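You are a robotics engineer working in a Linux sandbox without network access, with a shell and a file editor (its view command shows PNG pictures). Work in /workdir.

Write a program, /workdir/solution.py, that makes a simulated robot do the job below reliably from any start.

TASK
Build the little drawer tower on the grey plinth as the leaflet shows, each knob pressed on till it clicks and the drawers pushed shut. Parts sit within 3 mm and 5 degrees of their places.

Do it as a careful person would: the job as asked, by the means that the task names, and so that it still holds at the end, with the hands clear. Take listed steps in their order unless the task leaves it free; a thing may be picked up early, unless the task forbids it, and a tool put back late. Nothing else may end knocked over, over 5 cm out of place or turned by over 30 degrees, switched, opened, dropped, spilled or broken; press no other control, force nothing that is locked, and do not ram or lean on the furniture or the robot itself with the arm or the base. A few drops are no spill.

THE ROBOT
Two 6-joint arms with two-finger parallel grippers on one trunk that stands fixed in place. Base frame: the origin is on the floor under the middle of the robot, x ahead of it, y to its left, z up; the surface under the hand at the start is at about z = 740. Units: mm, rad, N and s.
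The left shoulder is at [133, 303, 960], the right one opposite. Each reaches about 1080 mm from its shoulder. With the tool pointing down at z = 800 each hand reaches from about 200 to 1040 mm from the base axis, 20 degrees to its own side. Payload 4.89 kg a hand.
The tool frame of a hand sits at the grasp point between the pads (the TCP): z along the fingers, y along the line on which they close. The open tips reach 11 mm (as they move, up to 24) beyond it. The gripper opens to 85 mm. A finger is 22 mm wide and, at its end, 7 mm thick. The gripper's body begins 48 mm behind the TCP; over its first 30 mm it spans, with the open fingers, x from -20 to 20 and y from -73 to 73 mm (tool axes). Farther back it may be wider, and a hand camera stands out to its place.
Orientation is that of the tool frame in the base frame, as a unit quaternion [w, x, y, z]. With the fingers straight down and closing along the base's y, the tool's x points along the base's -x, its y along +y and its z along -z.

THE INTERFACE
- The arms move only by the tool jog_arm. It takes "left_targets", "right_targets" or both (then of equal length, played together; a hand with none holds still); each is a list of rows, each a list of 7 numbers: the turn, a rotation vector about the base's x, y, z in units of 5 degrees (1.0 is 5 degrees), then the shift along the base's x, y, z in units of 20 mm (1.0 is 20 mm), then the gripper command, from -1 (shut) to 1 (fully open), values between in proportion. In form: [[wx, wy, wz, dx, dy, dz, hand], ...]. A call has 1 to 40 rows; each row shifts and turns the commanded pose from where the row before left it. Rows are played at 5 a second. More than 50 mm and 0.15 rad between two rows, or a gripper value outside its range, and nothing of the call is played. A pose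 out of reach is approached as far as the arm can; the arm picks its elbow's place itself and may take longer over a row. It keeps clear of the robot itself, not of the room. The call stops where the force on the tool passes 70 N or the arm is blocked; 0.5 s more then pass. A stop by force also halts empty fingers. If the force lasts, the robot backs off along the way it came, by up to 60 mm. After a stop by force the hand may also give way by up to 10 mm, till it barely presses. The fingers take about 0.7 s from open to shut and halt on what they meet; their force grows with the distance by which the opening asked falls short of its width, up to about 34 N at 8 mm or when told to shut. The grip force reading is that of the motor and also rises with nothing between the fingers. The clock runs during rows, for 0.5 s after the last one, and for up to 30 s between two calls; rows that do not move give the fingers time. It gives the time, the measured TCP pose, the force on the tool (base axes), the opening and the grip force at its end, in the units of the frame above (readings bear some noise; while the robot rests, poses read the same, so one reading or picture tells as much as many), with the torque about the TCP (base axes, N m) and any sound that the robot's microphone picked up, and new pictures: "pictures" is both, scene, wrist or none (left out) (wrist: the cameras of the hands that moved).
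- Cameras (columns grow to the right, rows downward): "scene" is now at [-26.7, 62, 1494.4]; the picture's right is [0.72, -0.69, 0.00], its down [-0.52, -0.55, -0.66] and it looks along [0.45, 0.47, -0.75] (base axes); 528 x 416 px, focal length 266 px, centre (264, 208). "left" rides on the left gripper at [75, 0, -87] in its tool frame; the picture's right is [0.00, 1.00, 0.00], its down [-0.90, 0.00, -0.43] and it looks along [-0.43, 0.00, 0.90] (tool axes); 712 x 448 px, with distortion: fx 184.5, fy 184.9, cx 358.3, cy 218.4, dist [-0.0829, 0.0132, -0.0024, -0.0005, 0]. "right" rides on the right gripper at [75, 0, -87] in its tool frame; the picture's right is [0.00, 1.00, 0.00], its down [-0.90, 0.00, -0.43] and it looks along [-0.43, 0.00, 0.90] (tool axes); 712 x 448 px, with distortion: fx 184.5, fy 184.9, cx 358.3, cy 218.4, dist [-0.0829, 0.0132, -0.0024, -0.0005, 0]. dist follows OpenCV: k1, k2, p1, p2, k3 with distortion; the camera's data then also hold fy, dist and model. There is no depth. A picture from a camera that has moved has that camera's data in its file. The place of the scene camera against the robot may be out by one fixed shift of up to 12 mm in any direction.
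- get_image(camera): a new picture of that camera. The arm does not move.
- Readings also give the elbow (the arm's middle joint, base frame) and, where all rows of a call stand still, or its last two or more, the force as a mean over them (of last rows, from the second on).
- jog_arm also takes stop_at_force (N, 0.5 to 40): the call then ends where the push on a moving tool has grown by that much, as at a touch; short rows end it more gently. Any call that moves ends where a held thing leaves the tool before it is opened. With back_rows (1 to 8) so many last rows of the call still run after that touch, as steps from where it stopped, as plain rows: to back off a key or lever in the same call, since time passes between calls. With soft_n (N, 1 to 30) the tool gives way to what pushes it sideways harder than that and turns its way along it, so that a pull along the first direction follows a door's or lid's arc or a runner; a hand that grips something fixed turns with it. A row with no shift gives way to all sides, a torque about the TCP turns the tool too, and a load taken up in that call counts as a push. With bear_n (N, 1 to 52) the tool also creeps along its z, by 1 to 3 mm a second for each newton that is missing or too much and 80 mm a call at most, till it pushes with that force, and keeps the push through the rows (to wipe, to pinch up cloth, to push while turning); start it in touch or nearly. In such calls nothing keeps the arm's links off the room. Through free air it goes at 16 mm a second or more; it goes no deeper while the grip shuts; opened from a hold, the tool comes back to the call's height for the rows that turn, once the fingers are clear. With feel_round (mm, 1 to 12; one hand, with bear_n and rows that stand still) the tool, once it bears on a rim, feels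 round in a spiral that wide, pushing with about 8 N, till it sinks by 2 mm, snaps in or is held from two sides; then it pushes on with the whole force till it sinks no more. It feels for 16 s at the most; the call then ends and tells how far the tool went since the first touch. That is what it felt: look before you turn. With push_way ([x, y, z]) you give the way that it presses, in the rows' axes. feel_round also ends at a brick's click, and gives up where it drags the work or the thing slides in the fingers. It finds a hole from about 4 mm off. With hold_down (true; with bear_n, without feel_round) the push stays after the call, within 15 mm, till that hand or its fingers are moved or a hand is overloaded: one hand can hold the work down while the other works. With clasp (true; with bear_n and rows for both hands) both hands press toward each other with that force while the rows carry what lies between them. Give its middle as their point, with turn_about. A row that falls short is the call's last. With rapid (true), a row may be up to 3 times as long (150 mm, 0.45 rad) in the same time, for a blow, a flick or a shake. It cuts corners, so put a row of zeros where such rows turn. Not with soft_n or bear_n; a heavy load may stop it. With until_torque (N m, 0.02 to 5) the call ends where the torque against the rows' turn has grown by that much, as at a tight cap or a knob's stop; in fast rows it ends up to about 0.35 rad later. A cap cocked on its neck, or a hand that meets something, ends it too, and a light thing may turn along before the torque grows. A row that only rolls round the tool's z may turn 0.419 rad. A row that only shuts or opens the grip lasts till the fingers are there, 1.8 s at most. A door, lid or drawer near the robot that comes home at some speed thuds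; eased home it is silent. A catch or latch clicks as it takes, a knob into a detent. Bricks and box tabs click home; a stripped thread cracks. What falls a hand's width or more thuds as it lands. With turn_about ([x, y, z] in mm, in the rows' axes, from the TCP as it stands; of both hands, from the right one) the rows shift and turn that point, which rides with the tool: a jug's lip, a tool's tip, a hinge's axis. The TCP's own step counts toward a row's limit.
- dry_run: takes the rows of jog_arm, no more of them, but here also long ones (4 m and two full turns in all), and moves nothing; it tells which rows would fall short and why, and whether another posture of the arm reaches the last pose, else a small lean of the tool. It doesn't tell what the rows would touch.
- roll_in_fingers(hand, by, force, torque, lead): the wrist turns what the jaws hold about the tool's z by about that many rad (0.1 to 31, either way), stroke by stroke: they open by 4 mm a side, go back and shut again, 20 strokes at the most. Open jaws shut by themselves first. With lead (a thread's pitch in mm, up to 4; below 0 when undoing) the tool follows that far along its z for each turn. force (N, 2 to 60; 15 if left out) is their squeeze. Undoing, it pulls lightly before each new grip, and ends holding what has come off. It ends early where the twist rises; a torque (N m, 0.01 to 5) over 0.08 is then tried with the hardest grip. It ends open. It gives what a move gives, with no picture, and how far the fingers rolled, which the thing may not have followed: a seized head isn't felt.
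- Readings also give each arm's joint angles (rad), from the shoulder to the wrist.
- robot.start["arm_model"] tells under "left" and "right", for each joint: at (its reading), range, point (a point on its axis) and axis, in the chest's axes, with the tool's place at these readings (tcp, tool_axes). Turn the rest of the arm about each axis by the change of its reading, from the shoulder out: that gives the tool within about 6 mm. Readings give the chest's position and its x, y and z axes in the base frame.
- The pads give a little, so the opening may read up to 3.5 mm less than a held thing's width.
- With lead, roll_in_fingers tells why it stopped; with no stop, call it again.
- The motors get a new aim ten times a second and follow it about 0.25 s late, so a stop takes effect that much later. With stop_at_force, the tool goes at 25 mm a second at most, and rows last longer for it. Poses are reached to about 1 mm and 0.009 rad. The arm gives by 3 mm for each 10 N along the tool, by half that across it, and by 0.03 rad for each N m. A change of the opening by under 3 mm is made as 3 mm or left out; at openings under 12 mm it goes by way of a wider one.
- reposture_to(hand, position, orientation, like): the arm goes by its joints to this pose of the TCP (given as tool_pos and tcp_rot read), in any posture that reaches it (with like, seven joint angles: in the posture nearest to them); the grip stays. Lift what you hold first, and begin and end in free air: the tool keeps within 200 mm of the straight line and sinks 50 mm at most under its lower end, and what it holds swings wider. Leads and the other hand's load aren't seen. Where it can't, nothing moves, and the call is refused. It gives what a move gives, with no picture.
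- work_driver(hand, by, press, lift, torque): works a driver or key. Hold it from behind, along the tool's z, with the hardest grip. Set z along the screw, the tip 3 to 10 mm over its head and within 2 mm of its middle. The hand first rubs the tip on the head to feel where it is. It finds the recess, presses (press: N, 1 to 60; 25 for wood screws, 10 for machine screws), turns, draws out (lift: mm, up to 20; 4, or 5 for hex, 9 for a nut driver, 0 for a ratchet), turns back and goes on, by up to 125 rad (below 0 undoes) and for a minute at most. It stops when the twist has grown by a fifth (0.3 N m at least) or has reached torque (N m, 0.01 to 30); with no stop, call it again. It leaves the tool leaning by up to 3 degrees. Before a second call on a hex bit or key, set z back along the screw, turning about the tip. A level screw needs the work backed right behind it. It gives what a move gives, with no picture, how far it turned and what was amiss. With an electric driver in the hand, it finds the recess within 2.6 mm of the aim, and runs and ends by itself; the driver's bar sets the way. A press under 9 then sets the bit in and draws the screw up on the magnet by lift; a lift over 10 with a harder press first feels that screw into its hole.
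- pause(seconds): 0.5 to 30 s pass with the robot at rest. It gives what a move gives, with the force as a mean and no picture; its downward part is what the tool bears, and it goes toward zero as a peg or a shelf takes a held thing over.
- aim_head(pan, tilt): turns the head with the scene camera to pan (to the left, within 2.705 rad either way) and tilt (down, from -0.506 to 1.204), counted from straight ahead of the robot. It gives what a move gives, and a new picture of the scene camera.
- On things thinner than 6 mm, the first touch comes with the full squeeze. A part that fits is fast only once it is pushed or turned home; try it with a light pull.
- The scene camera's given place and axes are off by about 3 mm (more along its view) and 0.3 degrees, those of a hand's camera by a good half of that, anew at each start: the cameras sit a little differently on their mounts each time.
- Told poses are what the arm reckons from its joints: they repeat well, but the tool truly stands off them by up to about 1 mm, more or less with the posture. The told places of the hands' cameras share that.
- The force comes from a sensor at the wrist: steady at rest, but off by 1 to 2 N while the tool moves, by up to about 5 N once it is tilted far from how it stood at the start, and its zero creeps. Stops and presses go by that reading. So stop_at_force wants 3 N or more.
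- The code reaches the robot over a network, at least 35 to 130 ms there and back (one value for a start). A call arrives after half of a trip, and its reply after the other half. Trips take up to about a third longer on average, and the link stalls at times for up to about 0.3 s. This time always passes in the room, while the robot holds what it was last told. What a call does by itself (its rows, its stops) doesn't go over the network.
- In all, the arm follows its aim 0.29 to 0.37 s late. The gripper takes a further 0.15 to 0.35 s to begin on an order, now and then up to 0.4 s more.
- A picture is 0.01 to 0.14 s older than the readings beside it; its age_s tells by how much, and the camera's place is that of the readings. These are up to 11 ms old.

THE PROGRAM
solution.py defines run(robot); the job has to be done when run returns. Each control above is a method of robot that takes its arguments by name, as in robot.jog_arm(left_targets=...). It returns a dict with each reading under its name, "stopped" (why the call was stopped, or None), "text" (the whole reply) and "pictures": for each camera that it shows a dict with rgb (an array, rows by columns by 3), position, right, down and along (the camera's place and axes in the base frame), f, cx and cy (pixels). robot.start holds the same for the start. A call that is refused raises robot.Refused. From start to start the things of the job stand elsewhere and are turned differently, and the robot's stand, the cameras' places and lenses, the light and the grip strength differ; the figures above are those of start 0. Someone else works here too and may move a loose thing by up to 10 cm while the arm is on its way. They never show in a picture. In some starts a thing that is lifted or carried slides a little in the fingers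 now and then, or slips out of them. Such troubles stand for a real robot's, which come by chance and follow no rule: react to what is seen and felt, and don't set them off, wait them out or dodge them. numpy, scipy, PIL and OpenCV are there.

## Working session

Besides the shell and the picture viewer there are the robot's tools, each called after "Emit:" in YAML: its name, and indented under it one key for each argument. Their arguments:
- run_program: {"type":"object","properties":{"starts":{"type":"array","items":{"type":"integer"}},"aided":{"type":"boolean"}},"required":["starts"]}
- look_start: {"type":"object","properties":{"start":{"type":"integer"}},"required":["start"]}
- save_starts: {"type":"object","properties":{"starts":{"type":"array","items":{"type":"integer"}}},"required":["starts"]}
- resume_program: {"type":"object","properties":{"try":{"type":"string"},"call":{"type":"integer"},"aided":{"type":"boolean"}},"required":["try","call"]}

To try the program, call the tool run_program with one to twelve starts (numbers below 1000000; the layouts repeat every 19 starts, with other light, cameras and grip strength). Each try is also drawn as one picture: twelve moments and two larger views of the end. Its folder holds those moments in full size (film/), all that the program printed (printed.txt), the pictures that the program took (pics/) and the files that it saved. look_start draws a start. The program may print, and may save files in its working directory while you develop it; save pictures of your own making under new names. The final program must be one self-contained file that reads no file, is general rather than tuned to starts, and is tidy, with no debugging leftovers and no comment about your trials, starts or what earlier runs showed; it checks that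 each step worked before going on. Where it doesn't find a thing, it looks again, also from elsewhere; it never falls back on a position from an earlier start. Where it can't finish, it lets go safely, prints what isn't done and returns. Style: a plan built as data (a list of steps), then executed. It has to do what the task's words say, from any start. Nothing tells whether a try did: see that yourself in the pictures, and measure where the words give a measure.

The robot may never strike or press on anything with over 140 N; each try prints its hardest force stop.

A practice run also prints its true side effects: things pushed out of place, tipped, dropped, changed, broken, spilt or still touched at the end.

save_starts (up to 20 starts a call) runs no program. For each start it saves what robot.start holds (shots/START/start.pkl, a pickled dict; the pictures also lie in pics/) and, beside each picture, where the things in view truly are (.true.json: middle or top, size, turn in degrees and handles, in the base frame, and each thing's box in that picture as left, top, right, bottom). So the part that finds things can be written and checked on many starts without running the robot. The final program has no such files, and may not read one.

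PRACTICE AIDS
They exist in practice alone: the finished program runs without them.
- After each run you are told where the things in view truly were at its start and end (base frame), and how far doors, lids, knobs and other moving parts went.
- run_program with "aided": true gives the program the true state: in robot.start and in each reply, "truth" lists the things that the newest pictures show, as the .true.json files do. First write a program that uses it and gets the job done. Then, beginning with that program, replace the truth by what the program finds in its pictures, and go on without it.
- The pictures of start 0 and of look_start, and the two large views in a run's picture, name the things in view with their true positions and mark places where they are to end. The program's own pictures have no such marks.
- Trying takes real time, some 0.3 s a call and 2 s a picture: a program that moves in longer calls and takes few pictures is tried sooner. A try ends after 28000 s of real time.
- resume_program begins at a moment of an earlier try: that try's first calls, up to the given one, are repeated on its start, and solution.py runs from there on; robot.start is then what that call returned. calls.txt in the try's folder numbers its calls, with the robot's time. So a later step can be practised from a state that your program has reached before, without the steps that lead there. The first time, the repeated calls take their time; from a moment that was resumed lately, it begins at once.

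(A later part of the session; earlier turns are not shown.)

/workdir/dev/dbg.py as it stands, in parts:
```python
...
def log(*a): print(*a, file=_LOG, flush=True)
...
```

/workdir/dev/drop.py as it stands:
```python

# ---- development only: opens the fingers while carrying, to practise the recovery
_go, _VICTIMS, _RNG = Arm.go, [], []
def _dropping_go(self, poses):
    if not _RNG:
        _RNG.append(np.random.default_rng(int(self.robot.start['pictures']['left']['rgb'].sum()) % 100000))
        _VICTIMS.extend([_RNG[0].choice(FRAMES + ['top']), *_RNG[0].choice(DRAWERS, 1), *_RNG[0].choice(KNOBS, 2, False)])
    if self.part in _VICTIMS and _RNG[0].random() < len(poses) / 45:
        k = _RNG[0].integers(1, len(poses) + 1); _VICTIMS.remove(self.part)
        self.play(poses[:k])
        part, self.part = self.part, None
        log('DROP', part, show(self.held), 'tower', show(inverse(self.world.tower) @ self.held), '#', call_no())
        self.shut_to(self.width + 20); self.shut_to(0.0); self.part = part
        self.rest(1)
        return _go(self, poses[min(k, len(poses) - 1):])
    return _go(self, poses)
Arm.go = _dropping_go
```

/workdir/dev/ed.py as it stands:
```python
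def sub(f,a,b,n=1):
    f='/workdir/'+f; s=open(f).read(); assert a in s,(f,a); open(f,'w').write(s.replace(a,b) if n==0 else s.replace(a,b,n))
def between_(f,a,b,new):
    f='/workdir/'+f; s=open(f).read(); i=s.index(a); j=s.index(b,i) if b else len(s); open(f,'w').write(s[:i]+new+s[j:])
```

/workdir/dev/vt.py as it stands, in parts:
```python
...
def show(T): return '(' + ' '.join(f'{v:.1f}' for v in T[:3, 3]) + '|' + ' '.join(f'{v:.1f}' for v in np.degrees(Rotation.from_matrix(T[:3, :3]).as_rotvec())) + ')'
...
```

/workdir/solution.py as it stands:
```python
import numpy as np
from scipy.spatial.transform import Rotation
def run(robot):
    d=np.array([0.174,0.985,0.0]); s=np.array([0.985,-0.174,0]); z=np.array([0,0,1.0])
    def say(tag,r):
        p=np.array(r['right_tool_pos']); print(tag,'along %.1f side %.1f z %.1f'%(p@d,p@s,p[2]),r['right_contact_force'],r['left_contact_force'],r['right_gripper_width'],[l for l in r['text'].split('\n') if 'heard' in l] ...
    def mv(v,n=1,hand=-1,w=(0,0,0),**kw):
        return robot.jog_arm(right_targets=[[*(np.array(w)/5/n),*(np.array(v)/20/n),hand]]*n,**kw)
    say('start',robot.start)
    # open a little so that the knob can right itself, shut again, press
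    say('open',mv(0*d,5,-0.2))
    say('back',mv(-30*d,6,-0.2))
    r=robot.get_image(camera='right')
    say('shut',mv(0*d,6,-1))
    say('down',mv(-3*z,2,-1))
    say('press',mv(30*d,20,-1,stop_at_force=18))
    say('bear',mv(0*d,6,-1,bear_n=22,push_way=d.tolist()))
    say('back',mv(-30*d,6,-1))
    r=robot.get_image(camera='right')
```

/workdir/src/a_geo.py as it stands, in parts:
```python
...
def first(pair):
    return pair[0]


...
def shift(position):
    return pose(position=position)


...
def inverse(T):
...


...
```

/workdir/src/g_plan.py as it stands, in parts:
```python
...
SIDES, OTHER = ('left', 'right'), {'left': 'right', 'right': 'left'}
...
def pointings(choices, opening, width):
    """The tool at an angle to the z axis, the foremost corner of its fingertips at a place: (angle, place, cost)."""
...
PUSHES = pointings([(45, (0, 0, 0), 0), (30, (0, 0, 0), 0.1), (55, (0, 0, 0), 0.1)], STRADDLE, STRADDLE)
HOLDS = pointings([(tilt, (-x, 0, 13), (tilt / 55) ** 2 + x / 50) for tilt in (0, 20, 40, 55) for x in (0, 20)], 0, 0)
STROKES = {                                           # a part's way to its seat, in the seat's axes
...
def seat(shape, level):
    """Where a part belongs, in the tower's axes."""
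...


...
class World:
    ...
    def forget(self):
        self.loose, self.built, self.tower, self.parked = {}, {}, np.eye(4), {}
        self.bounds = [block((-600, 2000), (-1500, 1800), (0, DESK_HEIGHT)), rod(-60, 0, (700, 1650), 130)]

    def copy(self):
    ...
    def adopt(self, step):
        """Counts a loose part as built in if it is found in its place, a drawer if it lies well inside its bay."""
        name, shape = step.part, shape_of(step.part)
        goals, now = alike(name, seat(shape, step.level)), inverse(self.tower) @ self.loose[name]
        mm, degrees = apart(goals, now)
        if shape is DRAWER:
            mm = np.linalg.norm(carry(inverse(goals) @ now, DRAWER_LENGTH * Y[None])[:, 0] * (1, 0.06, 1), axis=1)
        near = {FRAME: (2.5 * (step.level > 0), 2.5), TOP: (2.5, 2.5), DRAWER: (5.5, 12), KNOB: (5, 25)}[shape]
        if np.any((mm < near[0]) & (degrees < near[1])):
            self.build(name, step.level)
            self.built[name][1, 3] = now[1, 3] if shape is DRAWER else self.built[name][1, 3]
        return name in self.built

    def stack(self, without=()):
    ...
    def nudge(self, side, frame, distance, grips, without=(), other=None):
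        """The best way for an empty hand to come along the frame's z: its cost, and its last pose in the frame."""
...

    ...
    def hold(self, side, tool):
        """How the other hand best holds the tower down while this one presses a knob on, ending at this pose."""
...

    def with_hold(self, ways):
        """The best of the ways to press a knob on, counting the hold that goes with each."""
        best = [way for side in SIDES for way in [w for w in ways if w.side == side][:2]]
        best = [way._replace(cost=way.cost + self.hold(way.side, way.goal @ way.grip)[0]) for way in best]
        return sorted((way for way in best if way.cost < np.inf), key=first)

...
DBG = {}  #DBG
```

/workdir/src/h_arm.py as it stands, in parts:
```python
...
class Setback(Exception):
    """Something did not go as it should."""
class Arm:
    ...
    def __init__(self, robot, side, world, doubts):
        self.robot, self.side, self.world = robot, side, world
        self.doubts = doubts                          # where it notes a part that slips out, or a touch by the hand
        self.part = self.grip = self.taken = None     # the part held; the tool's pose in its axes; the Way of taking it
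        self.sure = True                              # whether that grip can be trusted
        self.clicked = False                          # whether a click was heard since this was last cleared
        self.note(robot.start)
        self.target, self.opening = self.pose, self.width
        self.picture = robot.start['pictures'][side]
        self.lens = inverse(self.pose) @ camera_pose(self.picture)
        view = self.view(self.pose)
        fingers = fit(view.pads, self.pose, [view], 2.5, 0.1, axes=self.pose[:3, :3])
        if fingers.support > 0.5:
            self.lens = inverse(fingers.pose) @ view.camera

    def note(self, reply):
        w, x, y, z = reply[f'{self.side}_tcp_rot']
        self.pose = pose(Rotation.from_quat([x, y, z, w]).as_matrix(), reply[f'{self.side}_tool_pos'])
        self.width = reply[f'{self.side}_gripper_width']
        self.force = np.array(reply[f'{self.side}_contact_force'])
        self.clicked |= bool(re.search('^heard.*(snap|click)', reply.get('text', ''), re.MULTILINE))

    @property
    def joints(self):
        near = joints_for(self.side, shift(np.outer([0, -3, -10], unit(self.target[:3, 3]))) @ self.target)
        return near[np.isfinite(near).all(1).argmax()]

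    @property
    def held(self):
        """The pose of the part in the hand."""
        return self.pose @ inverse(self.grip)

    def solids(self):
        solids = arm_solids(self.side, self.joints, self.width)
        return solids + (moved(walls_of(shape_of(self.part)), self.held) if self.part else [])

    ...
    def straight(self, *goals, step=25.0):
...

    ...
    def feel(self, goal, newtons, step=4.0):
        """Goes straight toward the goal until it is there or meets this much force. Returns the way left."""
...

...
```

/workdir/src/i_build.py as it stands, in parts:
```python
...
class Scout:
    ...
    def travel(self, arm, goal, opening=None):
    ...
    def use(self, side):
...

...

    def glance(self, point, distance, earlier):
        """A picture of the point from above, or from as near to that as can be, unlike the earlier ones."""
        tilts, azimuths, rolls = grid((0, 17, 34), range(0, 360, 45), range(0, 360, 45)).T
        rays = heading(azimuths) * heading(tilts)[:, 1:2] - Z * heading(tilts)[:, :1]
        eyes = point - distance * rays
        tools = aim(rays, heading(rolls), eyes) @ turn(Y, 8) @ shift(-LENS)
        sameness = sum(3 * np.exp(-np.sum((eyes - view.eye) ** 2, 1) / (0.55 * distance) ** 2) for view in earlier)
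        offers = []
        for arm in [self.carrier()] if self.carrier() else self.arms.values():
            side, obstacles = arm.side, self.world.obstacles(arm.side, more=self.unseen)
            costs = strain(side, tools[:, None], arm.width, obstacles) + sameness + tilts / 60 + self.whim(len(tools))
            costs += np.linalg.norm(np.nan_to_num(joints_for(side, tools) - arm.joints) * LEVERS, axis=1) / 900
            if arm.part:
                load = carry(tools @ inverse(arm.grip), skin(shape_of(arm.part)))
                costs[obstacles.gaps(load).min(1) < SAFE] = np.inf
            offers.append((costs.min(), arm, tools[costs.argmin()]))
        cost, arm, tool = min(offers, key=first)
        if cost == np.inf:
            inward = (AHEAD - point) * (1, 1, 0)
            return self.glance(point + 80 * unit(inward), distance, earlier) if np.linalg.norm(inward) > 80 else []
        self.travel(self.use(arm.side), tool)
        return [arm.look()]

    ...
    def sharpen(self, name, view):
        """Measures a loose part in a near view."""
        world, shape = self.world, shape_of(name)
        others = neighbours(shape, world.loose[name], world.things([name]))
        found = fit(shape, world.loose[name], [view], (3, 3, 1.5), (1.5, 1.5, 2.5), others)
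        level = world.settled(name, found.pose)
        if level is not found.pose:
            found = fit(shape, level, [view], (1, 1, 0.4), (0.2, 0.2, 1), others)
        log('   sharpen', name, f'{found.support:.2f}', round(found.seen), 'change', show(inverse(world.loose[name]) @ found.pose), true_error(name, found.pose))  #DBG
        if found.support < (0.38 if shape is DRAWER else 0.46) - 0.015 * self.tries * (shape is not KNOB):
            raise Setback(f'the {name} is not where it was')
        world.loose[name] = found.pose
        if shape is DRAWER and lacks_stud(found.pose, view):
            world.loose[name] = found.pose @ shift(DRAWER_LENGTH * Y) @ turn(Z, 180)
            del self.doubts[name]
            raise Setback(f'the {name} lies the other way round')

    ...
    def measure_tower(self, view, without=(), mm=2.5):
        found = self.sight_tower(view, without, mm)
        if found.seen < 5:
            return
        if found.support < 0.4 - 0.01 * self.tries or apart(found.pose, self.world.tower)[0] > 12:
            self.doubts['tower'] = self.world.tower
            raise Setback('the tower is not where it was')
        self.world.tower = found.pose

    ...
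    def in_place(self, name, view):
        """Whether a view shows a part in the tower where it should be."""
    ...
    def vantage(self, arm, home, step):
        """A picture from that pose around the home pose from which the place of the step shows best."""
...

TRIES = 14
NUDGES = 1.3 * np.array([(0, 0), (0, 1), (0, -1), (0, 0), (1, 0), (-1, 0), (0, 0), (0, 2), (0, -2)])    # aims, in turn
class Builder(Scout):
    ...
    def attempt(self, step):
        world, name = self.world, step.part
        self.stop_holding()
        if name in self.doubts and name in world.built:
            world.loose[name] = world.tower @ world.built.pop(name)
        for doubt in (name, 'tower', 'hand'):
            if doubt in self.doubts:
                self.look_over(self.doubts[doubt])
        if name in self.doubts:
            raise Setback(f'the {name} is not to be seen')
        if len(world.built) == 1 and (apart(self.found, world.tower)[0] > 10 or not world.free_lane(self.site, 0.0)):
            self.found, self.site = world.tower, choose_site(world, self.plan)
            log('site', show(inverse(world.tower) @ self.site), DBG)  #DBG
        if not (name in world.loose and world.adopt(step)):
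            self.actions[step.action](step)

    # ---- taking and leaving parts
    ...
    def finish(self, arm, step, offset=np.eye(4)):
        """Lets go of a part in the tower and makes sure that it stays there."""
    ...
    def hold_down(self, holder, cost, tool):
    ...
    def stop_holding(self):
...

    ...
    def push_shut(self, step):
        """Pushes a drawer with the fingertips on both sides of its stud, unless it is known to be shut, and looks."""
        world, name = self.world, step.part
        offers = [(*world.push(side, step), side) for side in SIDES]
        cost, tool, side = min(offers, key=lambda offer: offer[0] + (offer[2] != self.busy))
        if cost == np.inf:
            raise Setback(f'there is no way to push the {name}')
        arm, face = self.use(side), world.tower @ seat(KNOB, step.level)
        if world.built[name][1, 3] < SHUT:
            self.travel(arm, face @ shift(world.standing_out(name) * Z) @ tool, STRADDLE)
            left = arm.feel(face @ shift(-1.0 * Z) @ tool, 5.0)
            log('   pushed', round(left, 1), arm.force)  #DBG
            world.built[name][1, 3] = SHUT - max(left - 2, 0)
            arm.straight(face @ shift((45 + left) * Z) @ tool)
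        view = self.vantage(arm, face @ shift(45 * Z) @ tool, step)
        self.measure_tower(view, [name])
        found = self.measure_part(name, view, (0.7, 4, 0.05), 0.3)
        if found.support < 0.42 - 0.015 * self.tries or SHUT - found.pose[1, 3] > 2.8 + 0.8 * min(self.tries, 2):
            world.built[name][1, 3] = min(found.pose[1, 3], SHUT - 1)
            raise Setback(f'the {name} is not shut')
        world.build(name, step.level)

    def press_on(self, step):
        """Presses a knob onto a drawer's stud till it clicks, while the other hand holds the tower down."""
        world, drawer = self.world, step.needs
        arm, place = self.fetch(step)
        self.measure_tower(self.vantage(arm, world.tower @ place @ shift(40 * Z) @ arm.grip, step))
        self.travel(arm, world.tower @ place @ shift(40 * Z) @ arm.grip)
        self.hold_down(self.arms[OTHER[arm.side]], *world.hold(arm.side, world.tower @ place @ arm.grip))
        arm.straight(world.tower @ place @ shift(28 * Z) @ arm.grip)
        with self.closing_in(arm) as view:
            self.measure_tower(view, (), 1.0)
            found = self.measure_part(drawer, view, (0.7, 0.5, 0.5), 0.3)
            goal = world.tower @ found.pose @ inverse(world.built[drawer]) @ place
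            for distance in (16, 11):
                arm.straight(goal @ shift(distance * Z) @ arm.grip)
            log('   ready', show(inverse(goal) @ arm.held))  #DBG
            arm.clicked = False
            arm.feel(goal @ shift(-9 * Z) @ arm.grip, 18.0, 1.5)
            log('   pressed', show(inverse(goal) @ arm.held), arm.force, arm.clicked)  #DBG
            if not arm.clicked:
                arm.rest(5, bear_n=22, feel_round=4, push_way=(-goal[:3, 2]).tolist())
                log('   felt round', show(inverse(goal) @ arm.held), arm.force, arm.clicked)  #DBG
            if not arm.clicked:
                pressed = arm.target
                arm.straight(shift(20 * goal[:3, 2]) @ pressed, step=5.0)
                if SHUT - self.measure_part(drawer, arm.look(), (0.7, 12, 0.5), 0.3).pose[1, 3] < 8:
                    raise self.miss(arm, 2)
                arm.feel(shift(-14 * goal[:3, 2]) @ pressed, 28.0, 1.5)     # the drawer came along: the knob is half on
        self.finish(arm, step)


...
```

```bash
cd /workdir/dev; cat > e1.py <<'E'
from ed import *
sub('src/h_arm.py','''        self.clicked = False                          # whether a click was heard since this was last cleared
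''','')
sub('src/h_arm.py',"self.clicked |= bool(","self.world.clicked |= bool(")
sub('src/g_plan.py','''        self.loose, self.built, self.tower, self.parked = {}, {}, np.eye(4), {}
''','''        self.loose, self.built, self.tower, self.parked = {}, {}, np.eye(4), {}
        self.clicked = False                          # whether a click was heard since a knob last came to its stud
''')
sub('src/g_plan.py','''HOLDS = pointings(''','''POKES = pointings([(45, (0, 0, 16), 0), (30, (0, 0, 16), 0.1), (55, (0, 0, 16), 0.1)], 0, 0)
HOLDS = pointings(''')
sub('src/g_plan.py','''    def with_hold(self, ways):''','''    def poke(self, side, step):
        """How a hand best presses on the head of a knob, counting the hold that goes with it."""
        frame = self.tower @ seat(KNOB, step.level)
        cost, tool = self.nudge(side, frame, 30, POKES, [step.part])
        return cost + self.hold(side, frame @ tool)[0], tool

    def with_hold(self, ways):''')
sub('src/g_plan.py','''            self.built[name][1, 3] = now[1, 3] if shape is DRAWER else self.built[name][1, 3]
        return name in self.built
''','''            self.built[name][1, 3] = now[1, 3] if shape is DRAWER else self.built[name][1, 3]
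''')
sub('src/i_build.py','''        if not (name in world.loose and world.adopt(step)):
            self.actions[step.action](step)
''','''        if name in world.loose:
            world.adopt(step)
        if name not in world.built or step.action in ('push shut', 'press on'):
            self.actions[step.action](step)
''')
sub('src/i_build.py','''        """Presses a knob onto a drawer's stud till it clicks, while the other hand holds the tower down."""
        world, drawer''','''        """Presses a knob onto a drawer's stud till it clicks, while the other hand holds the tower down."""
        if step.part not in self.world.built:
            self.press_in_grip(step)
        if not self.world.clicked:
            self.press_head(step)

    def press_in_grip(self, step):
        """Brings a knob to its stud and presses. It may fail to click where the fingertips meet the drawer first."""
        world, drawer''')
sub('src/i_build.py',"            arm.clicked = False\n","            world.clicked = False\n")
s=open('/workdir/src/i_build.py').read().replace('arm.clicked','world.clicked'); open('/workdir/src/i_build.py','w').write(s)
sub('src/i_build.py','''28.0, 1.5)     # the drawer came along: the knob is half on
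        self.finish(arm, step)
''','''18.0, 1.5)     # the drawer came along: the knob is half on
        self.finish(arm, step)

    def press_head(self, step):
        """Presses a knob that is half on with the shut fingertips on its head."""
        world, name = self.world, step.part
        cost, tool, side = min(((*world.poke(side, step), side) for side in SIDES), key=first)
        if cost == np.inf:
            raise Setback(f'there is no way to press the {name} home')
        arm = self.use(side)
        self.measure_tower(self.vantage(arm, world.tower @ world.built[name] @ shift(30 * Z) @ tool, step))
        goal = world.tower @ world.built[name]
        self.travel(arm, goal @ shift(30 * Z) @ tool, 0.0)
        self.hold_down(self.arms[OTHER[side]], *world.hold(side, goal @ tool))
        arm.straight(goal @ shift(12 * Z) @ tool)
        arm.feel(goal @ shift(-12 * Z) @ tool, 20.0 + 2 * min(self.tries, 4), 1.5)
        log('   poked', show(inverse(goal @ tool) @ arm.pose), arm.force, world.clicked)  #DBG
        arm.straight(goal @ shift(30 * Z) @ tool)
        self.stop_holding()
        if not world.clicked:
            if not self.in_place(name, self.vantage(arm, arm.target, step)):
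                self.doubts[name] = goal
            raise Setback(f'the {name} has not clicked')
''')
sub('src/i_build.py','''    def glance(self''','''    @property
    def lenience(self):
        """How much less of a thing's edges need show after some tries, as in a poor light."""
        return 0.015 * min(self.tries, 7)

    def glance(self''')
sub('src/i_build.py',"- 0.015 * self.tries * (shape is not KNOB)","- self.lenience * (shape is not KNOB)")
sub('src/i_build.py',"< 0.4 - 0.01 * self.tries or","< 0.35 - self.lenience / 2 or")
sub('src/i_build.py',"< 0.42 - 0.015 * self.tries or","< 0.42 - self.lenience or")
sub('src/i_build.py',"TRIES = 14","TRIES = 20")
E
python e1.py; cat mk.py; grep -h -o "heard: .*" ../runs/0[23]*/log.txt | sort | uniq -c; grep -n "adopt" ../src/*.py
```

```text
import glob,sys,re
src=''.join(open(f).read() for f in sorted(glob.glob('/workdir/src/*.py')))
if 'final' in sys.argv: src=''.join(l for l in src.splitlines(True) if '#DBG' not in l)
else: src+=open('/workdir/dev/dbg.py').read()
if 'drop' in sys.argv: src+=open('/workdir/dev/drop.py').read()
open('/workdir/solution.py','w').write(src); compile(src,'s','exec'); print(len(src.splitlines()),'lines')
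    153 heard: snap
      6 heard: thud
      1 heard: thud, thud
../src/g_plan.py:228:    def adopt(self, step):
../src/i_build.py:300:            world.adopt(step)
```

```bash
cd /workdir && ls src dev && wc -l src/*.py && cat dev/mk.py
```

```text
dev:
an.py
an2.py
an3.py
base.py
dbg.py
dims.py
drop.py
e1.py
e2.py
ed.py
ends.py
hook1.py
kin.py
maps.py
meas.py
mk.py
mkx.py
replay.py
rp.py
sb.sh
sheet.py
sol_030.py
src_bak_020
src_bak_022
src_bak_026
src_bak_029
t0.py
t1.py
t10.py
t11.py
t12.py
t13.py
t14.py
t15.py
t16.py
t17.py
t18.py
t19.py
t2.py
t20.py
t21.py
t22.py
t23.py
t24.py
t25.py
t26.py
t27.py
t28.py
t29.py
t3.py
t30.py
t31.py
t32.py
t33.py
t34.py
t35.py
t36.py
t37.py
t38.py
t39.py
t4.py
t40.py
t41.py
t42.py
t43.py
t44.py
t45.py
t46.py
t5.py
t6.py
t7.py
t8.py
t9.py
tr.py
unused.py
verify.py
vt.py
x1.py

src:
a_geo.py
b_shapes.py
c_robot.py
d_vision.py
e_finding.py
f_room.py
g_plan.py
h_arm.py
i_build.py
    99 src/a_geo.py
   173 src/b_shapes.py
    72 src/c_robot.py
   278 src/d_vision.py
   191 src/e_finding.py
   164 src/f_room.py
   429 src/g_plan.py
   167 src/h_arm.py
   557 src/i_build.py
  2130 total
import glob,sys,re
src=''.join(open(f).read() for f in sorted(glob.glob('/workdir/src/*.py')))
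if 'final' in sys.argv: src=''.join(l for l in src.splitlines(True) if '#DBG' not in l)
else: src+=open('/workdir/dev/dbg.py').read()
if 'drop' in sys.argv: src+=open('/workdir/dev/drop.py').read()
open('/workdir/solution.py','w').write(src); compile(src,'s','exec'); print(len(src.splitlines()),'lines')
```

```bash
cd /workdir && cat src/i_build.py
```

```text
# ---------------------------------------------------------------- getting about and looking

SURVEY = [('left', (450, 600), 10), ('left', (720, 330), 15), ('left', (620, 120), 15),
          ('right', (560, -250), 10), ('right', (680, 20), 15)]   # side, place of the hand, its tilt outward
OVERHEAD = 1100.0                                     # a height for the hand that is above all things
AHEAD = np.array([720.0, 320.0, DESK_HEIGHT])         # the middle of what the arms can reach


class Scout:
    """Moves the arms clear of all things, and keeps the world up to date with what their cameras show."""

    def __init__(self, robot):
        self.doubts = {}                              # what has to be looked at again, with its last known pose
        self.world = World()
        self.arms = {side: Arm(robot, side, self.world, self.doubts) for side in SIDES}
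        self.unseen = []                              # room that is not known to be free
        self.busy = SIDES[0]                          # the side whose arm worked last
        self.tries = 0                                # how often the present step has gone wrong

    def carrier(self):
        return next((arm for arm in self.arms.values() if arm.part), None)

    def obstacles(self, arm):
        return Obstacles(self.world.solids() + self.arms[OTHER[arm.side]].solids() + self.unseen)

    def travel(self, arm, goal, opening=None):
        load = carry(inverse(arm.grip), skin(shape_of(arm.part))) if arm.part else None
        if opening is not None and opening < arm.opening - 1:
            arm.shut_to(opening)
        end = joints_for(arm.side, goal)
        widest = max(arm.width, opening or 0)
        path = np.isfinite(end).all() and route(arm.side, arm.joints, end, widest, self.obstacles(arm), load)
        if not path:
            raise Setback(f'there is no free way for the {arm.side} hand')
        if opening is not None and opening > arm.opening + 1:
            arm.opening = opening
        arm.follow(path)

    def park(self, side):
        arm, goal = self.arms[side], posture(side, self.world.parked[side])[0]
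        if apart(arm.target, goal)[0] > 5:
            self.travel(arm, goal)

    def use(self, side):
        self.park(OTHER[side])
        self.busy = side
        return self.arms[side]

    def whim(self, count):
        """Random costs that grow with the tries, so that what went wrong is not done in just the same way again."""
        return CHANCE.random(count) * min(self.tries, 4) / 4

    @property
    def lenience(self):
        """How much less of a thing's edges need show after some tries, as in a poor light."""
        return 0.015 * min(self.tries, 7)

    def glance(self, point, distance, earlier):
        """A picture of the point from above, or from as near to that as can be, unlike the earlier ones."""
        tilts, azimuths, rolls = grid((0, 17, 34), range(0, 360, 45), range(0, 360, 45)).T
        rays = heading(azimuths) * heading(tilts)[:, 1:2] - Z * heading(tilts)[:, :1]
        eyes = point - distance * rays
        tools = aim(rays, heading(rolls), eyes) @ turn(Y, 8) @ shift(-LENS)
        sameness = sum(3 * np.exp(-np.sum((eyes - view.eye) ** 2, 1) / (0.55 * distance) ** 2) for view in earlier)
        offers = []
        for arm in [self.carrier()] if self.carrier() else self.arms.values():
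            side, obstacles = arm.side, self.world.obstacles(arm.side, more=self.unseen)
            costs = strain(side, tools[:, None], arm.width, obstacles) + sameness + tilts / 60 + self.whim(len(tools))
            costs += np.linalg.norm(np.nan_to_num(joints_for(side, tools) - arm.joints) * LEVERS, axis=1) / 900
            if arm.part:
                load = carry(tools @ inverse(arm.grip), skin(shape_of(arm.part)))
                costs[obstacles.gaps(load).min(1) < SAFE] = np.inf
            offers.append((costs.min(), arm, tools[costs.argmin()]))
        cost, arm, tool = min(offers, key=first)
        if cost == np.inf:
            inward = (AHEAD - point) * (1, 1, 0)
            return self.glance(point + 80 * unit(inward), distance, earlier) if np.linalg.norm(inward) > 80 else []
        self.travel(self.use(arm.side), tool)
        return [arm.look()]

    def find(self, names, views, centre, radius, distance, looks, hints=()):
        """Finds loose things around a centre, looking from other places while some are missing. Returns the views.

        Things for which there are hints have gone astray, and may lie in any way.
        """
        world, near, middle = self.world, [], np.append(centre[:2], DESK_HEIGHT + 30)
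        for attempt in range(4):
            for aside in heading(CHANCE.uniform(0, 360) + 120 * np.arange(3 if attempt else looks)):
                near += self.glance(middle + aside * radius * attempt / 4, distance, near)
            mess = min(1 + attempt, 2) if hints else attempt // 3
            found = recognise(names, views + near, centre, radius * (1 + attempt / 3), world.things(names), mess, hints,
                              0.025 * attempt)
            if len(found) == len(names):
                break
        world.loose.update(found)
        for name in found:
            self.doubts.pop(name, None)
        return views + near

    def survey(self):
        """Looks over the whole desk from high up, then closer at the parts."""
        world, views = self.world, []
        world.forget()
        self.unseen = [block((420, 2000), (-1500, 1800), (0, OVERHEAD - 70))]
        for arm in self.arms.values():
            arm.straight(shift((OVERHEAD - arm.target[2, 3]) * Z) @ arm.target)
            world.parked[arm.side] = joints_for(arm.side, aim(-Z, -X, (450, 480, OVERHEAD) * MIRROR[arm.side]))
        for side, place, tilt in SURVEY:
            place = np.append(place + 40 * self.whim(2), OVERHEAD)
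            self.travel(self.use(side), aim(-Z, MOUNT * MIRROR[side] - place, place) @ turn(Y, -tilt))
            views.append(self.arms[side].look())

        def seek(names, centre, *search):
            views[:] = self.find(names, views, centre, *search)
            missing = [name for name in names if name not in world.loose and name not in KNOBS]
            if missing:
                raise Setback('these were not found: ' + ', '.join(missing))

        seek(DRAWERS, AHEAD - 150 * Y, 480, 450, 0)
        seek(['drawer tray'], world.middle(DRAWERS), 160, 450, 0)
        seek(['frame tray'], AHEAD + 200 * Y, 480, 450, 0)
        seek(['plinth'], world.middle(TRAYS), 200, 450, 0)
        seek(['leaflet'], world.middle(['plinth']), 520, 450, 0)
        world.loose.update({name: on_desk(world.loose[name]) for name in TRAYS})
        world.fence()
        self.unseen = [block((230, 2000), (-1500, 1800), (0, DESK_HEIGHT + 135))]
        seek(DRAWERS, world.middle(['drawer tray']), 270, 290, 3)
        seek(KNOBS, world.middle(['drawer tray']), 190, 260, 0)
        seek(['plinth'], world.middle(['plinth']), 60, 240, 1)
        seek(FRAMES + ['top'], world.middle(['frame tray']), 220, 270, 3)
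        self.unseen = []
        self.doubts.clear()
        self.doubts.update({name: world.loose['drawer tray'] for name in KNOBS if name not in world.loose})
        world.tower = on_desk(world.loose.pop('plinth'))
        world.built['plinth'] = np.eye(4)

    def look_over(self, place):
        """Sees what has moved around a place, and looks for the parts there that are astray."""
        world, doubts, views = self.world, self.doubts, []

        def near(T):
            return np.linalg.norm(T[:2, 3] - place[:2, 3]) < 220

        for _ in range(3):
            views += self.glance(np.append(place[:2, 3], DESK_HEIGHT + 30), 300, views)
        if not views:
            raise Setback('there is no place to look from')
        if near(world.tower):
            world.tower = on_desk(find_tower(world.stack(), world.tower, views, world.things([*world.built, *doubts])))
        for name in PARTS:
            if name in world.loose and name not in doubts and near(world.loose[name]):
                score, T = inspect(kind_of(name), world.loose[name], views, world.things([name, *doubts]))
                log('   still there?', name, round(score, 2), show(inverse(world.loose[name]) @ T))  #DBG
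                (world.loose if score > kind_of(name).doubtful else doubts)[name] = T
        for name in [name for name in doubts if name not in PARTS and near(doubts[name])]:
            del doubts[name]
        astray = [name for name in doubts if near(doubts[name])]
        if astray:
            hints = [(name, T) for name in astray for T in (doubts[name], *world.perches(name, doubts[name], views))]
            self.find(astray, views, place[:3, 3], 170 + 10 * self.tries, 300, 0, hints)
        for name in astray: log('  refound', name, *((show(world.loose[name]), true_error(name, world.loose[name])) if name not in doubts else ['NO']))  #DBG

    def sharpen(self, name, view):
        """Measures a loose part in a near view."""
        world, shape = self.world, shape_of(name)
        others = neighbours(shape, world.loose[name], world.things([name]))
        found = fit(shape, world.loose[name], [view], (3, 3, 1.5), (1.5, 1.5, 2.5), others)
        level = world.settled(name, found.pose)
        if level is not found.pose:
            found = fit(shape, level, [view], (1, 1, 0.4), (0.2, 0.2, 1), others)
        log('   sharpen', name, f'{found.support:.2f}', round(found.seen), 'change', show(inverse(world.loose[name]) @ found.pose), true_error(name, found.pose))  #DBG
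        if found.support < (0.38 if shape is DRAWER else 0.46) - self.lenience * (shape is not KNOB):
            raise Setback(f'the {name} is not where it was')
        world.loose[name] = found.pose
        if shape is DRAWER and lacks_stud(found.pose, view):
            world.loose[name] = found.pose @ shift(DRAWER_LENGTH * Y) @ turn(Z, 180)
            del self.doubts[name]
            raise Setback(f'the {name} lies the other way round')

    def sight_tower(self, view, without=(), mm=2.5):
        """Fits the tower by all its parts but those named; further off only if it does not show where it was."""
        world, shape = self.world, self.world.stack(without)
        others = neighbours(shape, world.tower, world.things(set(world.built) - set(without)))
        guess = on_desk(world.tower)
        found, wide = (fit(shape, guess, [view], (off, off, 0.8), (0.15, 0.15, min(0.6 * off, 4)), others)
                       for off in (mm, 9))
        log('   tower', f'{found.support:.2f} {wide.support:.2f}', round(found.seen), 'change', show(inverse(world.tower) @ found.pose), show(inverse(world.tower) @ wide.pose) if wide.support > found.support + 0.04 else '', true_error('plinth', found.pose))  #DBG
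        return wide if found.support < min(0.55, wide.support - 0.04 - 2 / (found.seen + 1)) else found

    def measure_tower(self, view, without=(), mm=2.5):
        found = self.sight_tower(view, without, mm)
        if found.seen < 5:
            return
        if found.support < 0.35 - self.lenience / 2 or apart(found.pose, self.world.tower)[0] > 12:
            self.doubts['tower'] = self.world.tower
            raise Setback('the tower is not where it was')
        self.world.tower = found.pose

    def measure_part(self, name, view, mm, degrees):
        """Measures a part of the tower. Returns the fit, with the pose in the tower's axes."""
        world = self.world
        found = fit(shape_of(name), world.tower @ world.built[name], [view], mm, degrees, world.things([name]),
                    world.tower[:3, :3])
        log('   check', name, f'{found.support:.2f}', round(found.seen), show(inverse(world.tower @ world.built[name]) @ found.pose))  #DBG
        return found._replace(pose=inverse(world.tower) @ found.pose)

    def in_place(self, name, view):
        """Whether a view shows a part in the tower where it should be."""
        world, sort = self.world, kind_of(name)
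        self.measure_tower(view, [name] * (len(world.built) > 2))
        sought, allowed = PLAY[sort.shape]
        found = self.measure_part(name, view, *sought)
        colour = coverage(sort.shape, world.tower @ found.pose, [view], sort.likeness, world.things([name]))
        log('   colour', round(colour, 2))  #DBG
        return (found.support * min(colour / 0.6, 1) > 0.4
                and np.all(np.less(apart(found.pose, world.built[name]), allowed)))

    def vantage(self, arm, home, step):
        """A picture from that pose around the home pose from which the place of the step shows best."""
        world, obstacles = self.world, self.obstacles(arm)
        if step.action == 'stack':
            points = carry(world.tower @ seat(FRAME, step.level), grid((-56, -25, 25, 56), (-52, 0, 52), (4,)))
        else:
            points = carry(world.tower @ seat(DRAWER, step.level), grid((-52, -26, 0, 26, 52), (-5,), (-2, 20, 42)))
        choices = grid(range(-110, 111, 55), range(-110, 111, 55), (0, 45, 90), (0, 20, -20))
        offsets, yaws = choices[:, :3] @ world.tower[:3, :3].T, choices[:, 3]
        goals = shift(home[:3, 3] + offsets) @ turn(Z, yaws) @ pose(home[:3, :3])
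        costs = strain(arm.side, goals[:, None], arm.width, obstacles) / 10 + self.whim(len(goals)) / 2
        costs += np.linalg.norm(offsets, axis=1) / 700 + np.abs(yaws) / 250
        if arm.part:
            costs[obstacles.gaps(carry(goals @ inverse(arm.grip), skin(shape_of(arm.part)))).min(1) < 10] = np.inf
        things = world.things()
        for k in np.flatnonzero(np.isfinite(costs)):
            view = arm.view(goals[k])
            nearness = np.minimum(150 / np.linalg.norm(points - view.eye, axis=1), 1.1)
            costs[k] -= np.mean(view.in_sight(points, things) * nearness)
        if costs.min() == np.inf:
            raise Setback('there is no place to look from')
        log('   vantage', round(costs.min(), 2), choices[costs.argmin()], '#', call_no())  #DBG
        self.travel(arm, goals[costs.argmin()])
        return arm.look()


# ---------------------------------------------------------------- doing the job

TRIES = 20
NUDGES = 1.3 * np.array([(0, 0), (0, 1), (0, -1), (0, 0), (1, 0), (-1, 0), (0, 0), (0, 2), (0, -2)])    # aims, in turn


class Builder(Scout):
    """Carries the steps out."""

    def __init__(self, robot):
        super().__init__(robot)
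        self.plan = []
        self.actions = {'stack': self.stack, 'slide in': self.slide_in, 'push shut': self.push_shut,
                        'press on': self.press_on}
        self.found = self.site = np.eye(4)            # where the plinth lay, and the pose chosen for the tower
        self.holder = None                            # the arm that holds the tower down
        self.misses = 0                               # how often the present part has failed to go in
        self.trouble = None                           # the last setback

    def persist(self, action, *arguments):
        """Does something, and again after each setback. Returns whether it came to an end."""
< truncated lines 267-270 >
...    action(*arguments)
                return True
            except Setback as setback:
                log('SETBACK', call_no(), setback)  #DBG
                self.trouble = setback
        return False

    def carry_out(self, step):
        """Does a step if those that it builds on are done, or says why it is not done; then empties the hands."""
        log('STEP', *step, '#', call_no())  #DBG
        if step.needs not in self.world.built or self.carrier():
            print(f'Not done: {step.action} the {step.part}, as an earlier step failed.')
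        elif not self.persist(self.attempt, step):
            print(f'Not done: {step.action} the {step.part}, as {self.trouble}.')
        self.persist(self.let_go)

    def attempt(self, step):
        world, name = self.world, step.part
        self.stop_holding()
        if name in self.doubts and name in world.built:
            world.loose[name] = world.tower @ world.built.pop(name)
        for doubt in (name, 'tower', 'hand'):
            if doubt in self.doubts:
                self.look_over(self.doubts[doubt])
        if name in self.doubts:
            raise Setback(f'the {name} is not to be seen')
        if len(world.built) == 1 and (apart(self.found, world.tower)[0] > 10 or not world.free_lane(self.site, 0.0)):
            self.found, self.site = world.tower, choose_site(world, self.plan)
            log('site', show(inverse(world.tower) @ self.site), DBG)  #DBG
        if name in world.loose:
            world.adopt(step)
        if name not in world.built or step.action in ('push shut', 'press on'):
            self.actions[step.action](step)

    # ---- taking and leaving parts

    def take(self, name, way):
        arm, world = self.use(way.side), self.world
        log('  take', name, way.side, round(way.cost, 2), 'grip', show(way.grip), '#', call_no())  #DBG
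        self.travel(arm, way.origin @ way.grip @ BACK[0], way.grips.opening)
        before = self.doubts[name] = world.loose[name]
        self.sharpen(name, arm.look())
        goal = world.loose[name] @ inverse(before) @ way.origin @ way.grip
        arm.straight(goal @ BACK[0], goal @ BACK[1])
        if arm.feel(goal, 4.0, 5.0) < 3:
            arm.grasp(name, way, goal)
        if not arm.part:
            arm.straight(arm.target @ BACK[0])
            raise Setback(f'the fingers did not get hold of the {name}')
        del world.loose[name], self.doubts[name]
        arm.straight(LIFT @ arm.target)
        arm.look()
        return arm

    def set_down(self, arm, goal):
        name = arm.part
        self.travel(arm, shift(40 * Z) @ goal @ arm.grip)
        arm.look()
        arm.straight(shift(30 * Z) @ goal @ arm.grip)
        arm.feel(shift(-5 * Z) @ goal @ arm.grip, 3.5, 3.0)
        self.world.loose[name] = self.world.settled(name, arm.held)
        arm.release()

    def let_go(self):
        """Takes the hand off the tower, and sets down what is held: in a free place, or else where it was taken."""
        self.stop_holding()
        arm = self.carrier()
        if arm:
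            way = self.tries % 2 == 0 and self.world.stopover(arm.part, self.world.tower[:3, 3], choice=arm.hold())
            self.set_down(self.use(arm.side), way.goal if way else arm.taken.origin)

    def withdraw(self):
        for side in (self.busy, OTHER[self.busy]):
            self.park(side)

    def fetch(self, step):
        """Has a hand hold the step's part so that it can be built in. Returns the arm and the place in the tower."""
        world, name = self.world, step.part
        for _ in range(4):
            arm, (goals, stroke) = self.carrier(), world.homing(step, self.site)
            choice = arm and self.use(arm.side).hold()
            ways = world.ways(name, goals, stroke, choice)
            ways = world.with_hold(ways) if step.action == 'press on' else ways
            if ways and (not arm or arm.sure):
                way = ways[(self.tries - self.misses) // 3 % len(ways)]
                return arm or self.take(name, way), inverse(world.tower) @ way.goal
            onward = [(side, world.placings(name, side, GRIPS[shape_of(name)], goals, stroke)[0]) for side in SIDES]
            way = world.stopover(name, world.tower[:3, 3], onward, choice)
            log('  stopover', way and (way.side, round(way.cost, 1), show(way.goal)))  #DBG
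            if way is None:
                break
            self.set_down(arm or self.take(name, way), way.goal)
        self.doubts.update({name: world.loose[name]} if name in world.loose else {}, tower=world.tower)
        raise Setback(f'there is no way to bring the {name} to the tower')

    # ---- working at the tower

    @contextlib.contextmanager
    def closing_in(self, arm):
        """Begins with a look at the part in the hand. After a setback the hand backs off to where it began."""
        start, view = arm.target, arm.look()
        if not arm.sure:
            raise Setback(f'the {arm.part} does not lie right in the fingers')
        try:
            yield view
        except Setback:
            arm.straight(start if arm.part else arm.target @ BACK[0], step=10.0)
            raise

    def miss(self, arm, patience=4):
        """The setback of a part that has failed to go in. Now and then it has the tower looked over, or a new grip."""
        self.misses += 1
        arm.sure &= self.misses % patience > 0
        if self.misses % 3 == 0:
            self.doubts['tower'] = self.world.tower
        return Setback(f'the {arm.part} did not go into its place')

    def finish(self, arm, step, offset=np.eye(4)):
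        """Lets go of a part in the tower and makes sure that it stays there."""
        world, name = self.world, step.part
        world.build(name, step.level)
        world.built[name] = offset @ world.built[name]
        self.doubts[name] = world.tower @ world.built[name]
        arm.release()
        view = arm.look()
        self.stop_holding()
        if not (self.in_place(name, view) or self.in_place(name, self.vantage(arm, arm.target, step))):
            raise Setback(f'the {name} is not in its place')
        del self.doubts[name]

    def hold_down(self, holder, cost, tool):
        if cost == np.inf:
            raise Setback('there is no way to hold the tower down')
        spot = self.world.tower @ seat(TOP, 3)
        self.travel(holder, spot @ shift(30 * Z) @ tool, 0.0)
        self.holder = holder
        if holder.feel(spot @ shift(-5 * Z) @ tool, 5.0) > 12:
            raise Setback('the hand stopped short of the top')
        holder.rest(5, bear_n=35, hold_down=True, push_way=[0, 0, -1])
        log('   hold', show(inverse(spot @ tool) @ holder.pose), holder.force)  #DBG

    def stop_holding(self):
        holder, self.holder = self.holder, None
        if holder:
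            above = shift(45 * Z) @ holder.target
            holder.play(between(holder.target, above, 8.0)[1:])       # some of this only takes the push off
            holder.straight(above)

    # ---- the steps

    def stack(self, step):
        """Sets a frame or the top on the pegs below it. With the first frame, the plinth is slid to the site."""
        world = self.world
        arm, place = self.fetch(step)
        self.measure_tower(self.vantage(arm, shift(35 * Z) @ world.tower @ place @ arm.grip, step))
        goal = world.tower @ place @ shift([*NUDGES[self.misses % len(NUDGES)], 0])
        self.travel(arm, shift(26 * Z) @ goal @ arm.grip)
        with self.closing_in(arm):
            for height in (15, 10):
                arm.straight(shift(height * Z) @ goal @ arm.grip)
            log('   hover', show(inverse(goal) @ arm.held))  #DBG
            arm.feel(shift(-4 * Z) @ goal @ arm.grip, 5.0, 2.0)
            log('   seated', show(inverse(goal) @ arm.held), arm.force)  #DBG
            if abs(arm.held[2, 3] - goal[2, 3]) > 2.8:
                raise self.miss(arm)
            if step.level == 0:
                world.tower = world.tower @ place @ inverse(seat(FRAME, 0))
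                site = aim(Z, self.site[:3, 0], (*self.site[:2, 3], world.tower[2, 3]))
                if sum(apart(world.tower, site)) > 6:
                    self.doubts['tower'] = site
                    arm.go(between(world.tower, site, 6, 2)[1:] @ inverse(world.tower) @ arm.target)
                    world.tower = self.doubts.pop('tower')
        self.finish(arm, step)

    def slide_in(self, step):
        """Slides a drawer into its bay as far as the fingers allow. The tower gives way easily, so it is watched."""
        world = self.world
        arm, place = self.fetch(step)
        self.measure_tower(self.vantage(arm, world.tower @ place @ STROKES[DRAWER][0] @ arm.grip, step))
        across, up = NUDGES[self.misses % len(NUDGES)]
        start = world.tower @ place @ shift((across, 0, up)) @ STROKES[DRAWER][0]
        self.travel(arm, start @ arm.grip)
        with self.closing_in(arm):
            for way in (5, 10):
                arm.straight(start @ shift(way * Y) @ arm.grip)
            log('   ready', show(inverse(start) @ arm.held))  #DBG
            if (arm.feel(shift(16 * start[:3, 1]) @ arm.target, 3.0, 2.0) > 5
                    or (inverse(world.tower) @ self.sight_tower(arm.look()).pose)[1, 3] > 5):
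                raise self.miss(arm)
            to_go = (inverse(arm.held) @ world.tower @ place)[1, 3] - PROUD
            left = arm.feel(shift(to_go * start[:3, 1]) @ arm.target, 5.0)
            log('   in', round(left, 1), show(inverse(world.tower @ place) @ arm.held), arm.force)  #DBG
            if left > 12:
                raise self.miss(arm)
            self.measure_tower(arm.look())
        self.finish(arm, step, shift(-(PROUD + left) * Y))

    def push_shut(self, step):
        """Pushes a drawer with the fingertips on both sides of its stud, unless it is known to be shut, and looks."""
        world, name = self.world, step.part
        offers = [(*world.push(side, step), side) for side in SIDES]
        cost, tool, side = min(offers, key=lambda offer: offer[0] + (offer[2] != self.busy))
        if cost == np.inf:
            raise Setback(f'there is no way to push the {name}')
        arm, face = self.use(side), world.tower @ seat(KNOB, step.level)
        if world.built[name][1, 3] < SHUT:
            self.travel(arm, face @ shift(world.standing_out(name) * Z) @ tool, STRADDLE)
            left = arm.feel(face @ shift(-1.0 * Z) @ tool, 5.0)
            log('   pushed', round(left, 1), arm.force)  #DBG
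            world.built[name][1, 3] = SHUT - max(left - 2, 0)
            arm.straight(face @ shift((45 + left) * Z) @ tool)
        view = self.vantage(arm, face @ shift(45 * Z) @ tool, step)
        self.measure_tower(view, [name])
        found = self.measure_part(name, view, (0.7, 4, 0.05), 0.3)
        if found.support < 0.42 - self.lenience or SHUT - found.pose[1, 3] > 2.8 + 0.8 * min(self.tries, 2):
            world.built[name][1, 3] = min(found.pose[1, 3], SHUT - 1)
            raise Setback(f'the {name} is not shut')
        world.build(name, step.level)

    def press_on(self, step):
        """Presses a knob onto a drawer's stud till it clicks, while the other hand holds the tower down."""
        if step.part not in self.world.built:
            self.press_in_grip(step)
        if not self.world.clicked:
            self.press_head(step)

    def press_in_grip(self, step):
        """Brings a knob to its stud and presses. It may fail to click where the fingertips meet the drawer first."""
        world, drawer = self.world, step.needs
        arm, place = self.fetch(step)
        self.measure_tower(self.vantage(arm, world.tower @ place @ shift(40 * Z) @ arm.grip, step))
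        self.travel(arm, world.tower @ place @ shift(40 * Z) @ arm.grip)
        self.hold_down(self.arms[OTHER[arm.side]], *world.hold(arm.side, world.tower @ place @ arm.grip))
        arm.straight(world.tower @ place @ shift(28 * Z) @ arm.grip)
        with self.closing_in(arm) as view:
            self.measure_tower(view, (), 1.0)
            found = self.measure_part(drawer, view, (0.7, 0.5, 0.5), 0.3)
            goal = world.tower @ found.pose @ inverse(world.built[drawer]) @ place
            for distance in (16, 11):
                arm.straight(goal @ shift(distance * Z) @ arm.grip)
            log('   ready', show(inverse(goal) @ arm.held))  #DBG
            world.clicked = False
            arm.feel(goal @ shift(-9 * Z) @ arm.grip, 18.0, 1.5)
            log('   pressed', show(inverse(goal) @ arm.held), arm.force, world.clicked)  #DBG
            if not world.clicked:
                arm.rest(5, bear_n=22, feel_round=4, push_way=(-goal[:3, 2]).tolist())
                log('   felt round', show(inverse(goal) @ arm.held), arm.force, world.clicked)  #DBG
            if not world.clicked:
                pressed = arm.target
                arm.straight(shift(20 * goal[:3, 2]) @ pressed, step=5.0)
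                if SHUT - self.measure_part(drawer, arm.look(), (0.7, 12, 0.5), 0.3).pose[1, 3] < 8:
                    raise self.miss(arm, 2)
                arm.feel(shift(-14 * goal[:3, 2]) @ pressed, 18.0, 1.5)     # the drawer came along: the knob is half on
        self.finish(arm, step)

    def press_head(self, step):
        """Presses a knob that is half on with the shut fingertips on its head."""
        world, name = self.world, step.part
        cost, tool, side = min(((*world.poke(side, step), side) for side in SIDES), key=first)
        if cost == np.inf:
            raise Setback(f'there is no way to press the {name} home')
        arm = self.use(side)
        self.measure_tower(self.vantage(arm, world.tower @ world.built[name] @ shift(30 * Z) @ tool, step))
        goal = world.tower @ world.built[name]
        self.travel(arm, goal @ shift(30 * Z) @ tool, 0.0)
        self.hold_down(self.arms[OTHER[side]], *world.hold(side, goal @ tool))
        arm.straight(goal @ shift(12 * Z) @ tool)
        arm.feel(goal @ shift(-12 * Z) @ tool, 20.0 + 2 * min(self.tries, 4), 1.5)
        log('   poked', show(inverse(goal @ tool) @ arm.pose), arm.force, world.clicked)  #DBG
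        arm.straight(goal @ shift(30 * Z) @ tool)
        self.stop_holding()
        if not world.clicked:
            if not self.in_place(name, self.vantage(arm, arm.target, step)):
                self.doubts[name] = goal
            raise Setback(f'the {name} has not clicked')


def run(robot):
    builder = Builder(robot)
    if not builder.persist(builder.survey):
        print(f'Not done: nothing is built, as {builder.trouble}.')
        return
    for name, T in builder.world.loose.items(): log('  ', name, true_error(name, T))  #DBG
    builder.plan = make_plan(builder.world)
    for step in builder.plan:
        builder.carry_out(step)
    if not builder.persist(builder.withdraw):
        print(f'The hands are clear but not drawn back, as {builder.trouble}.')
```

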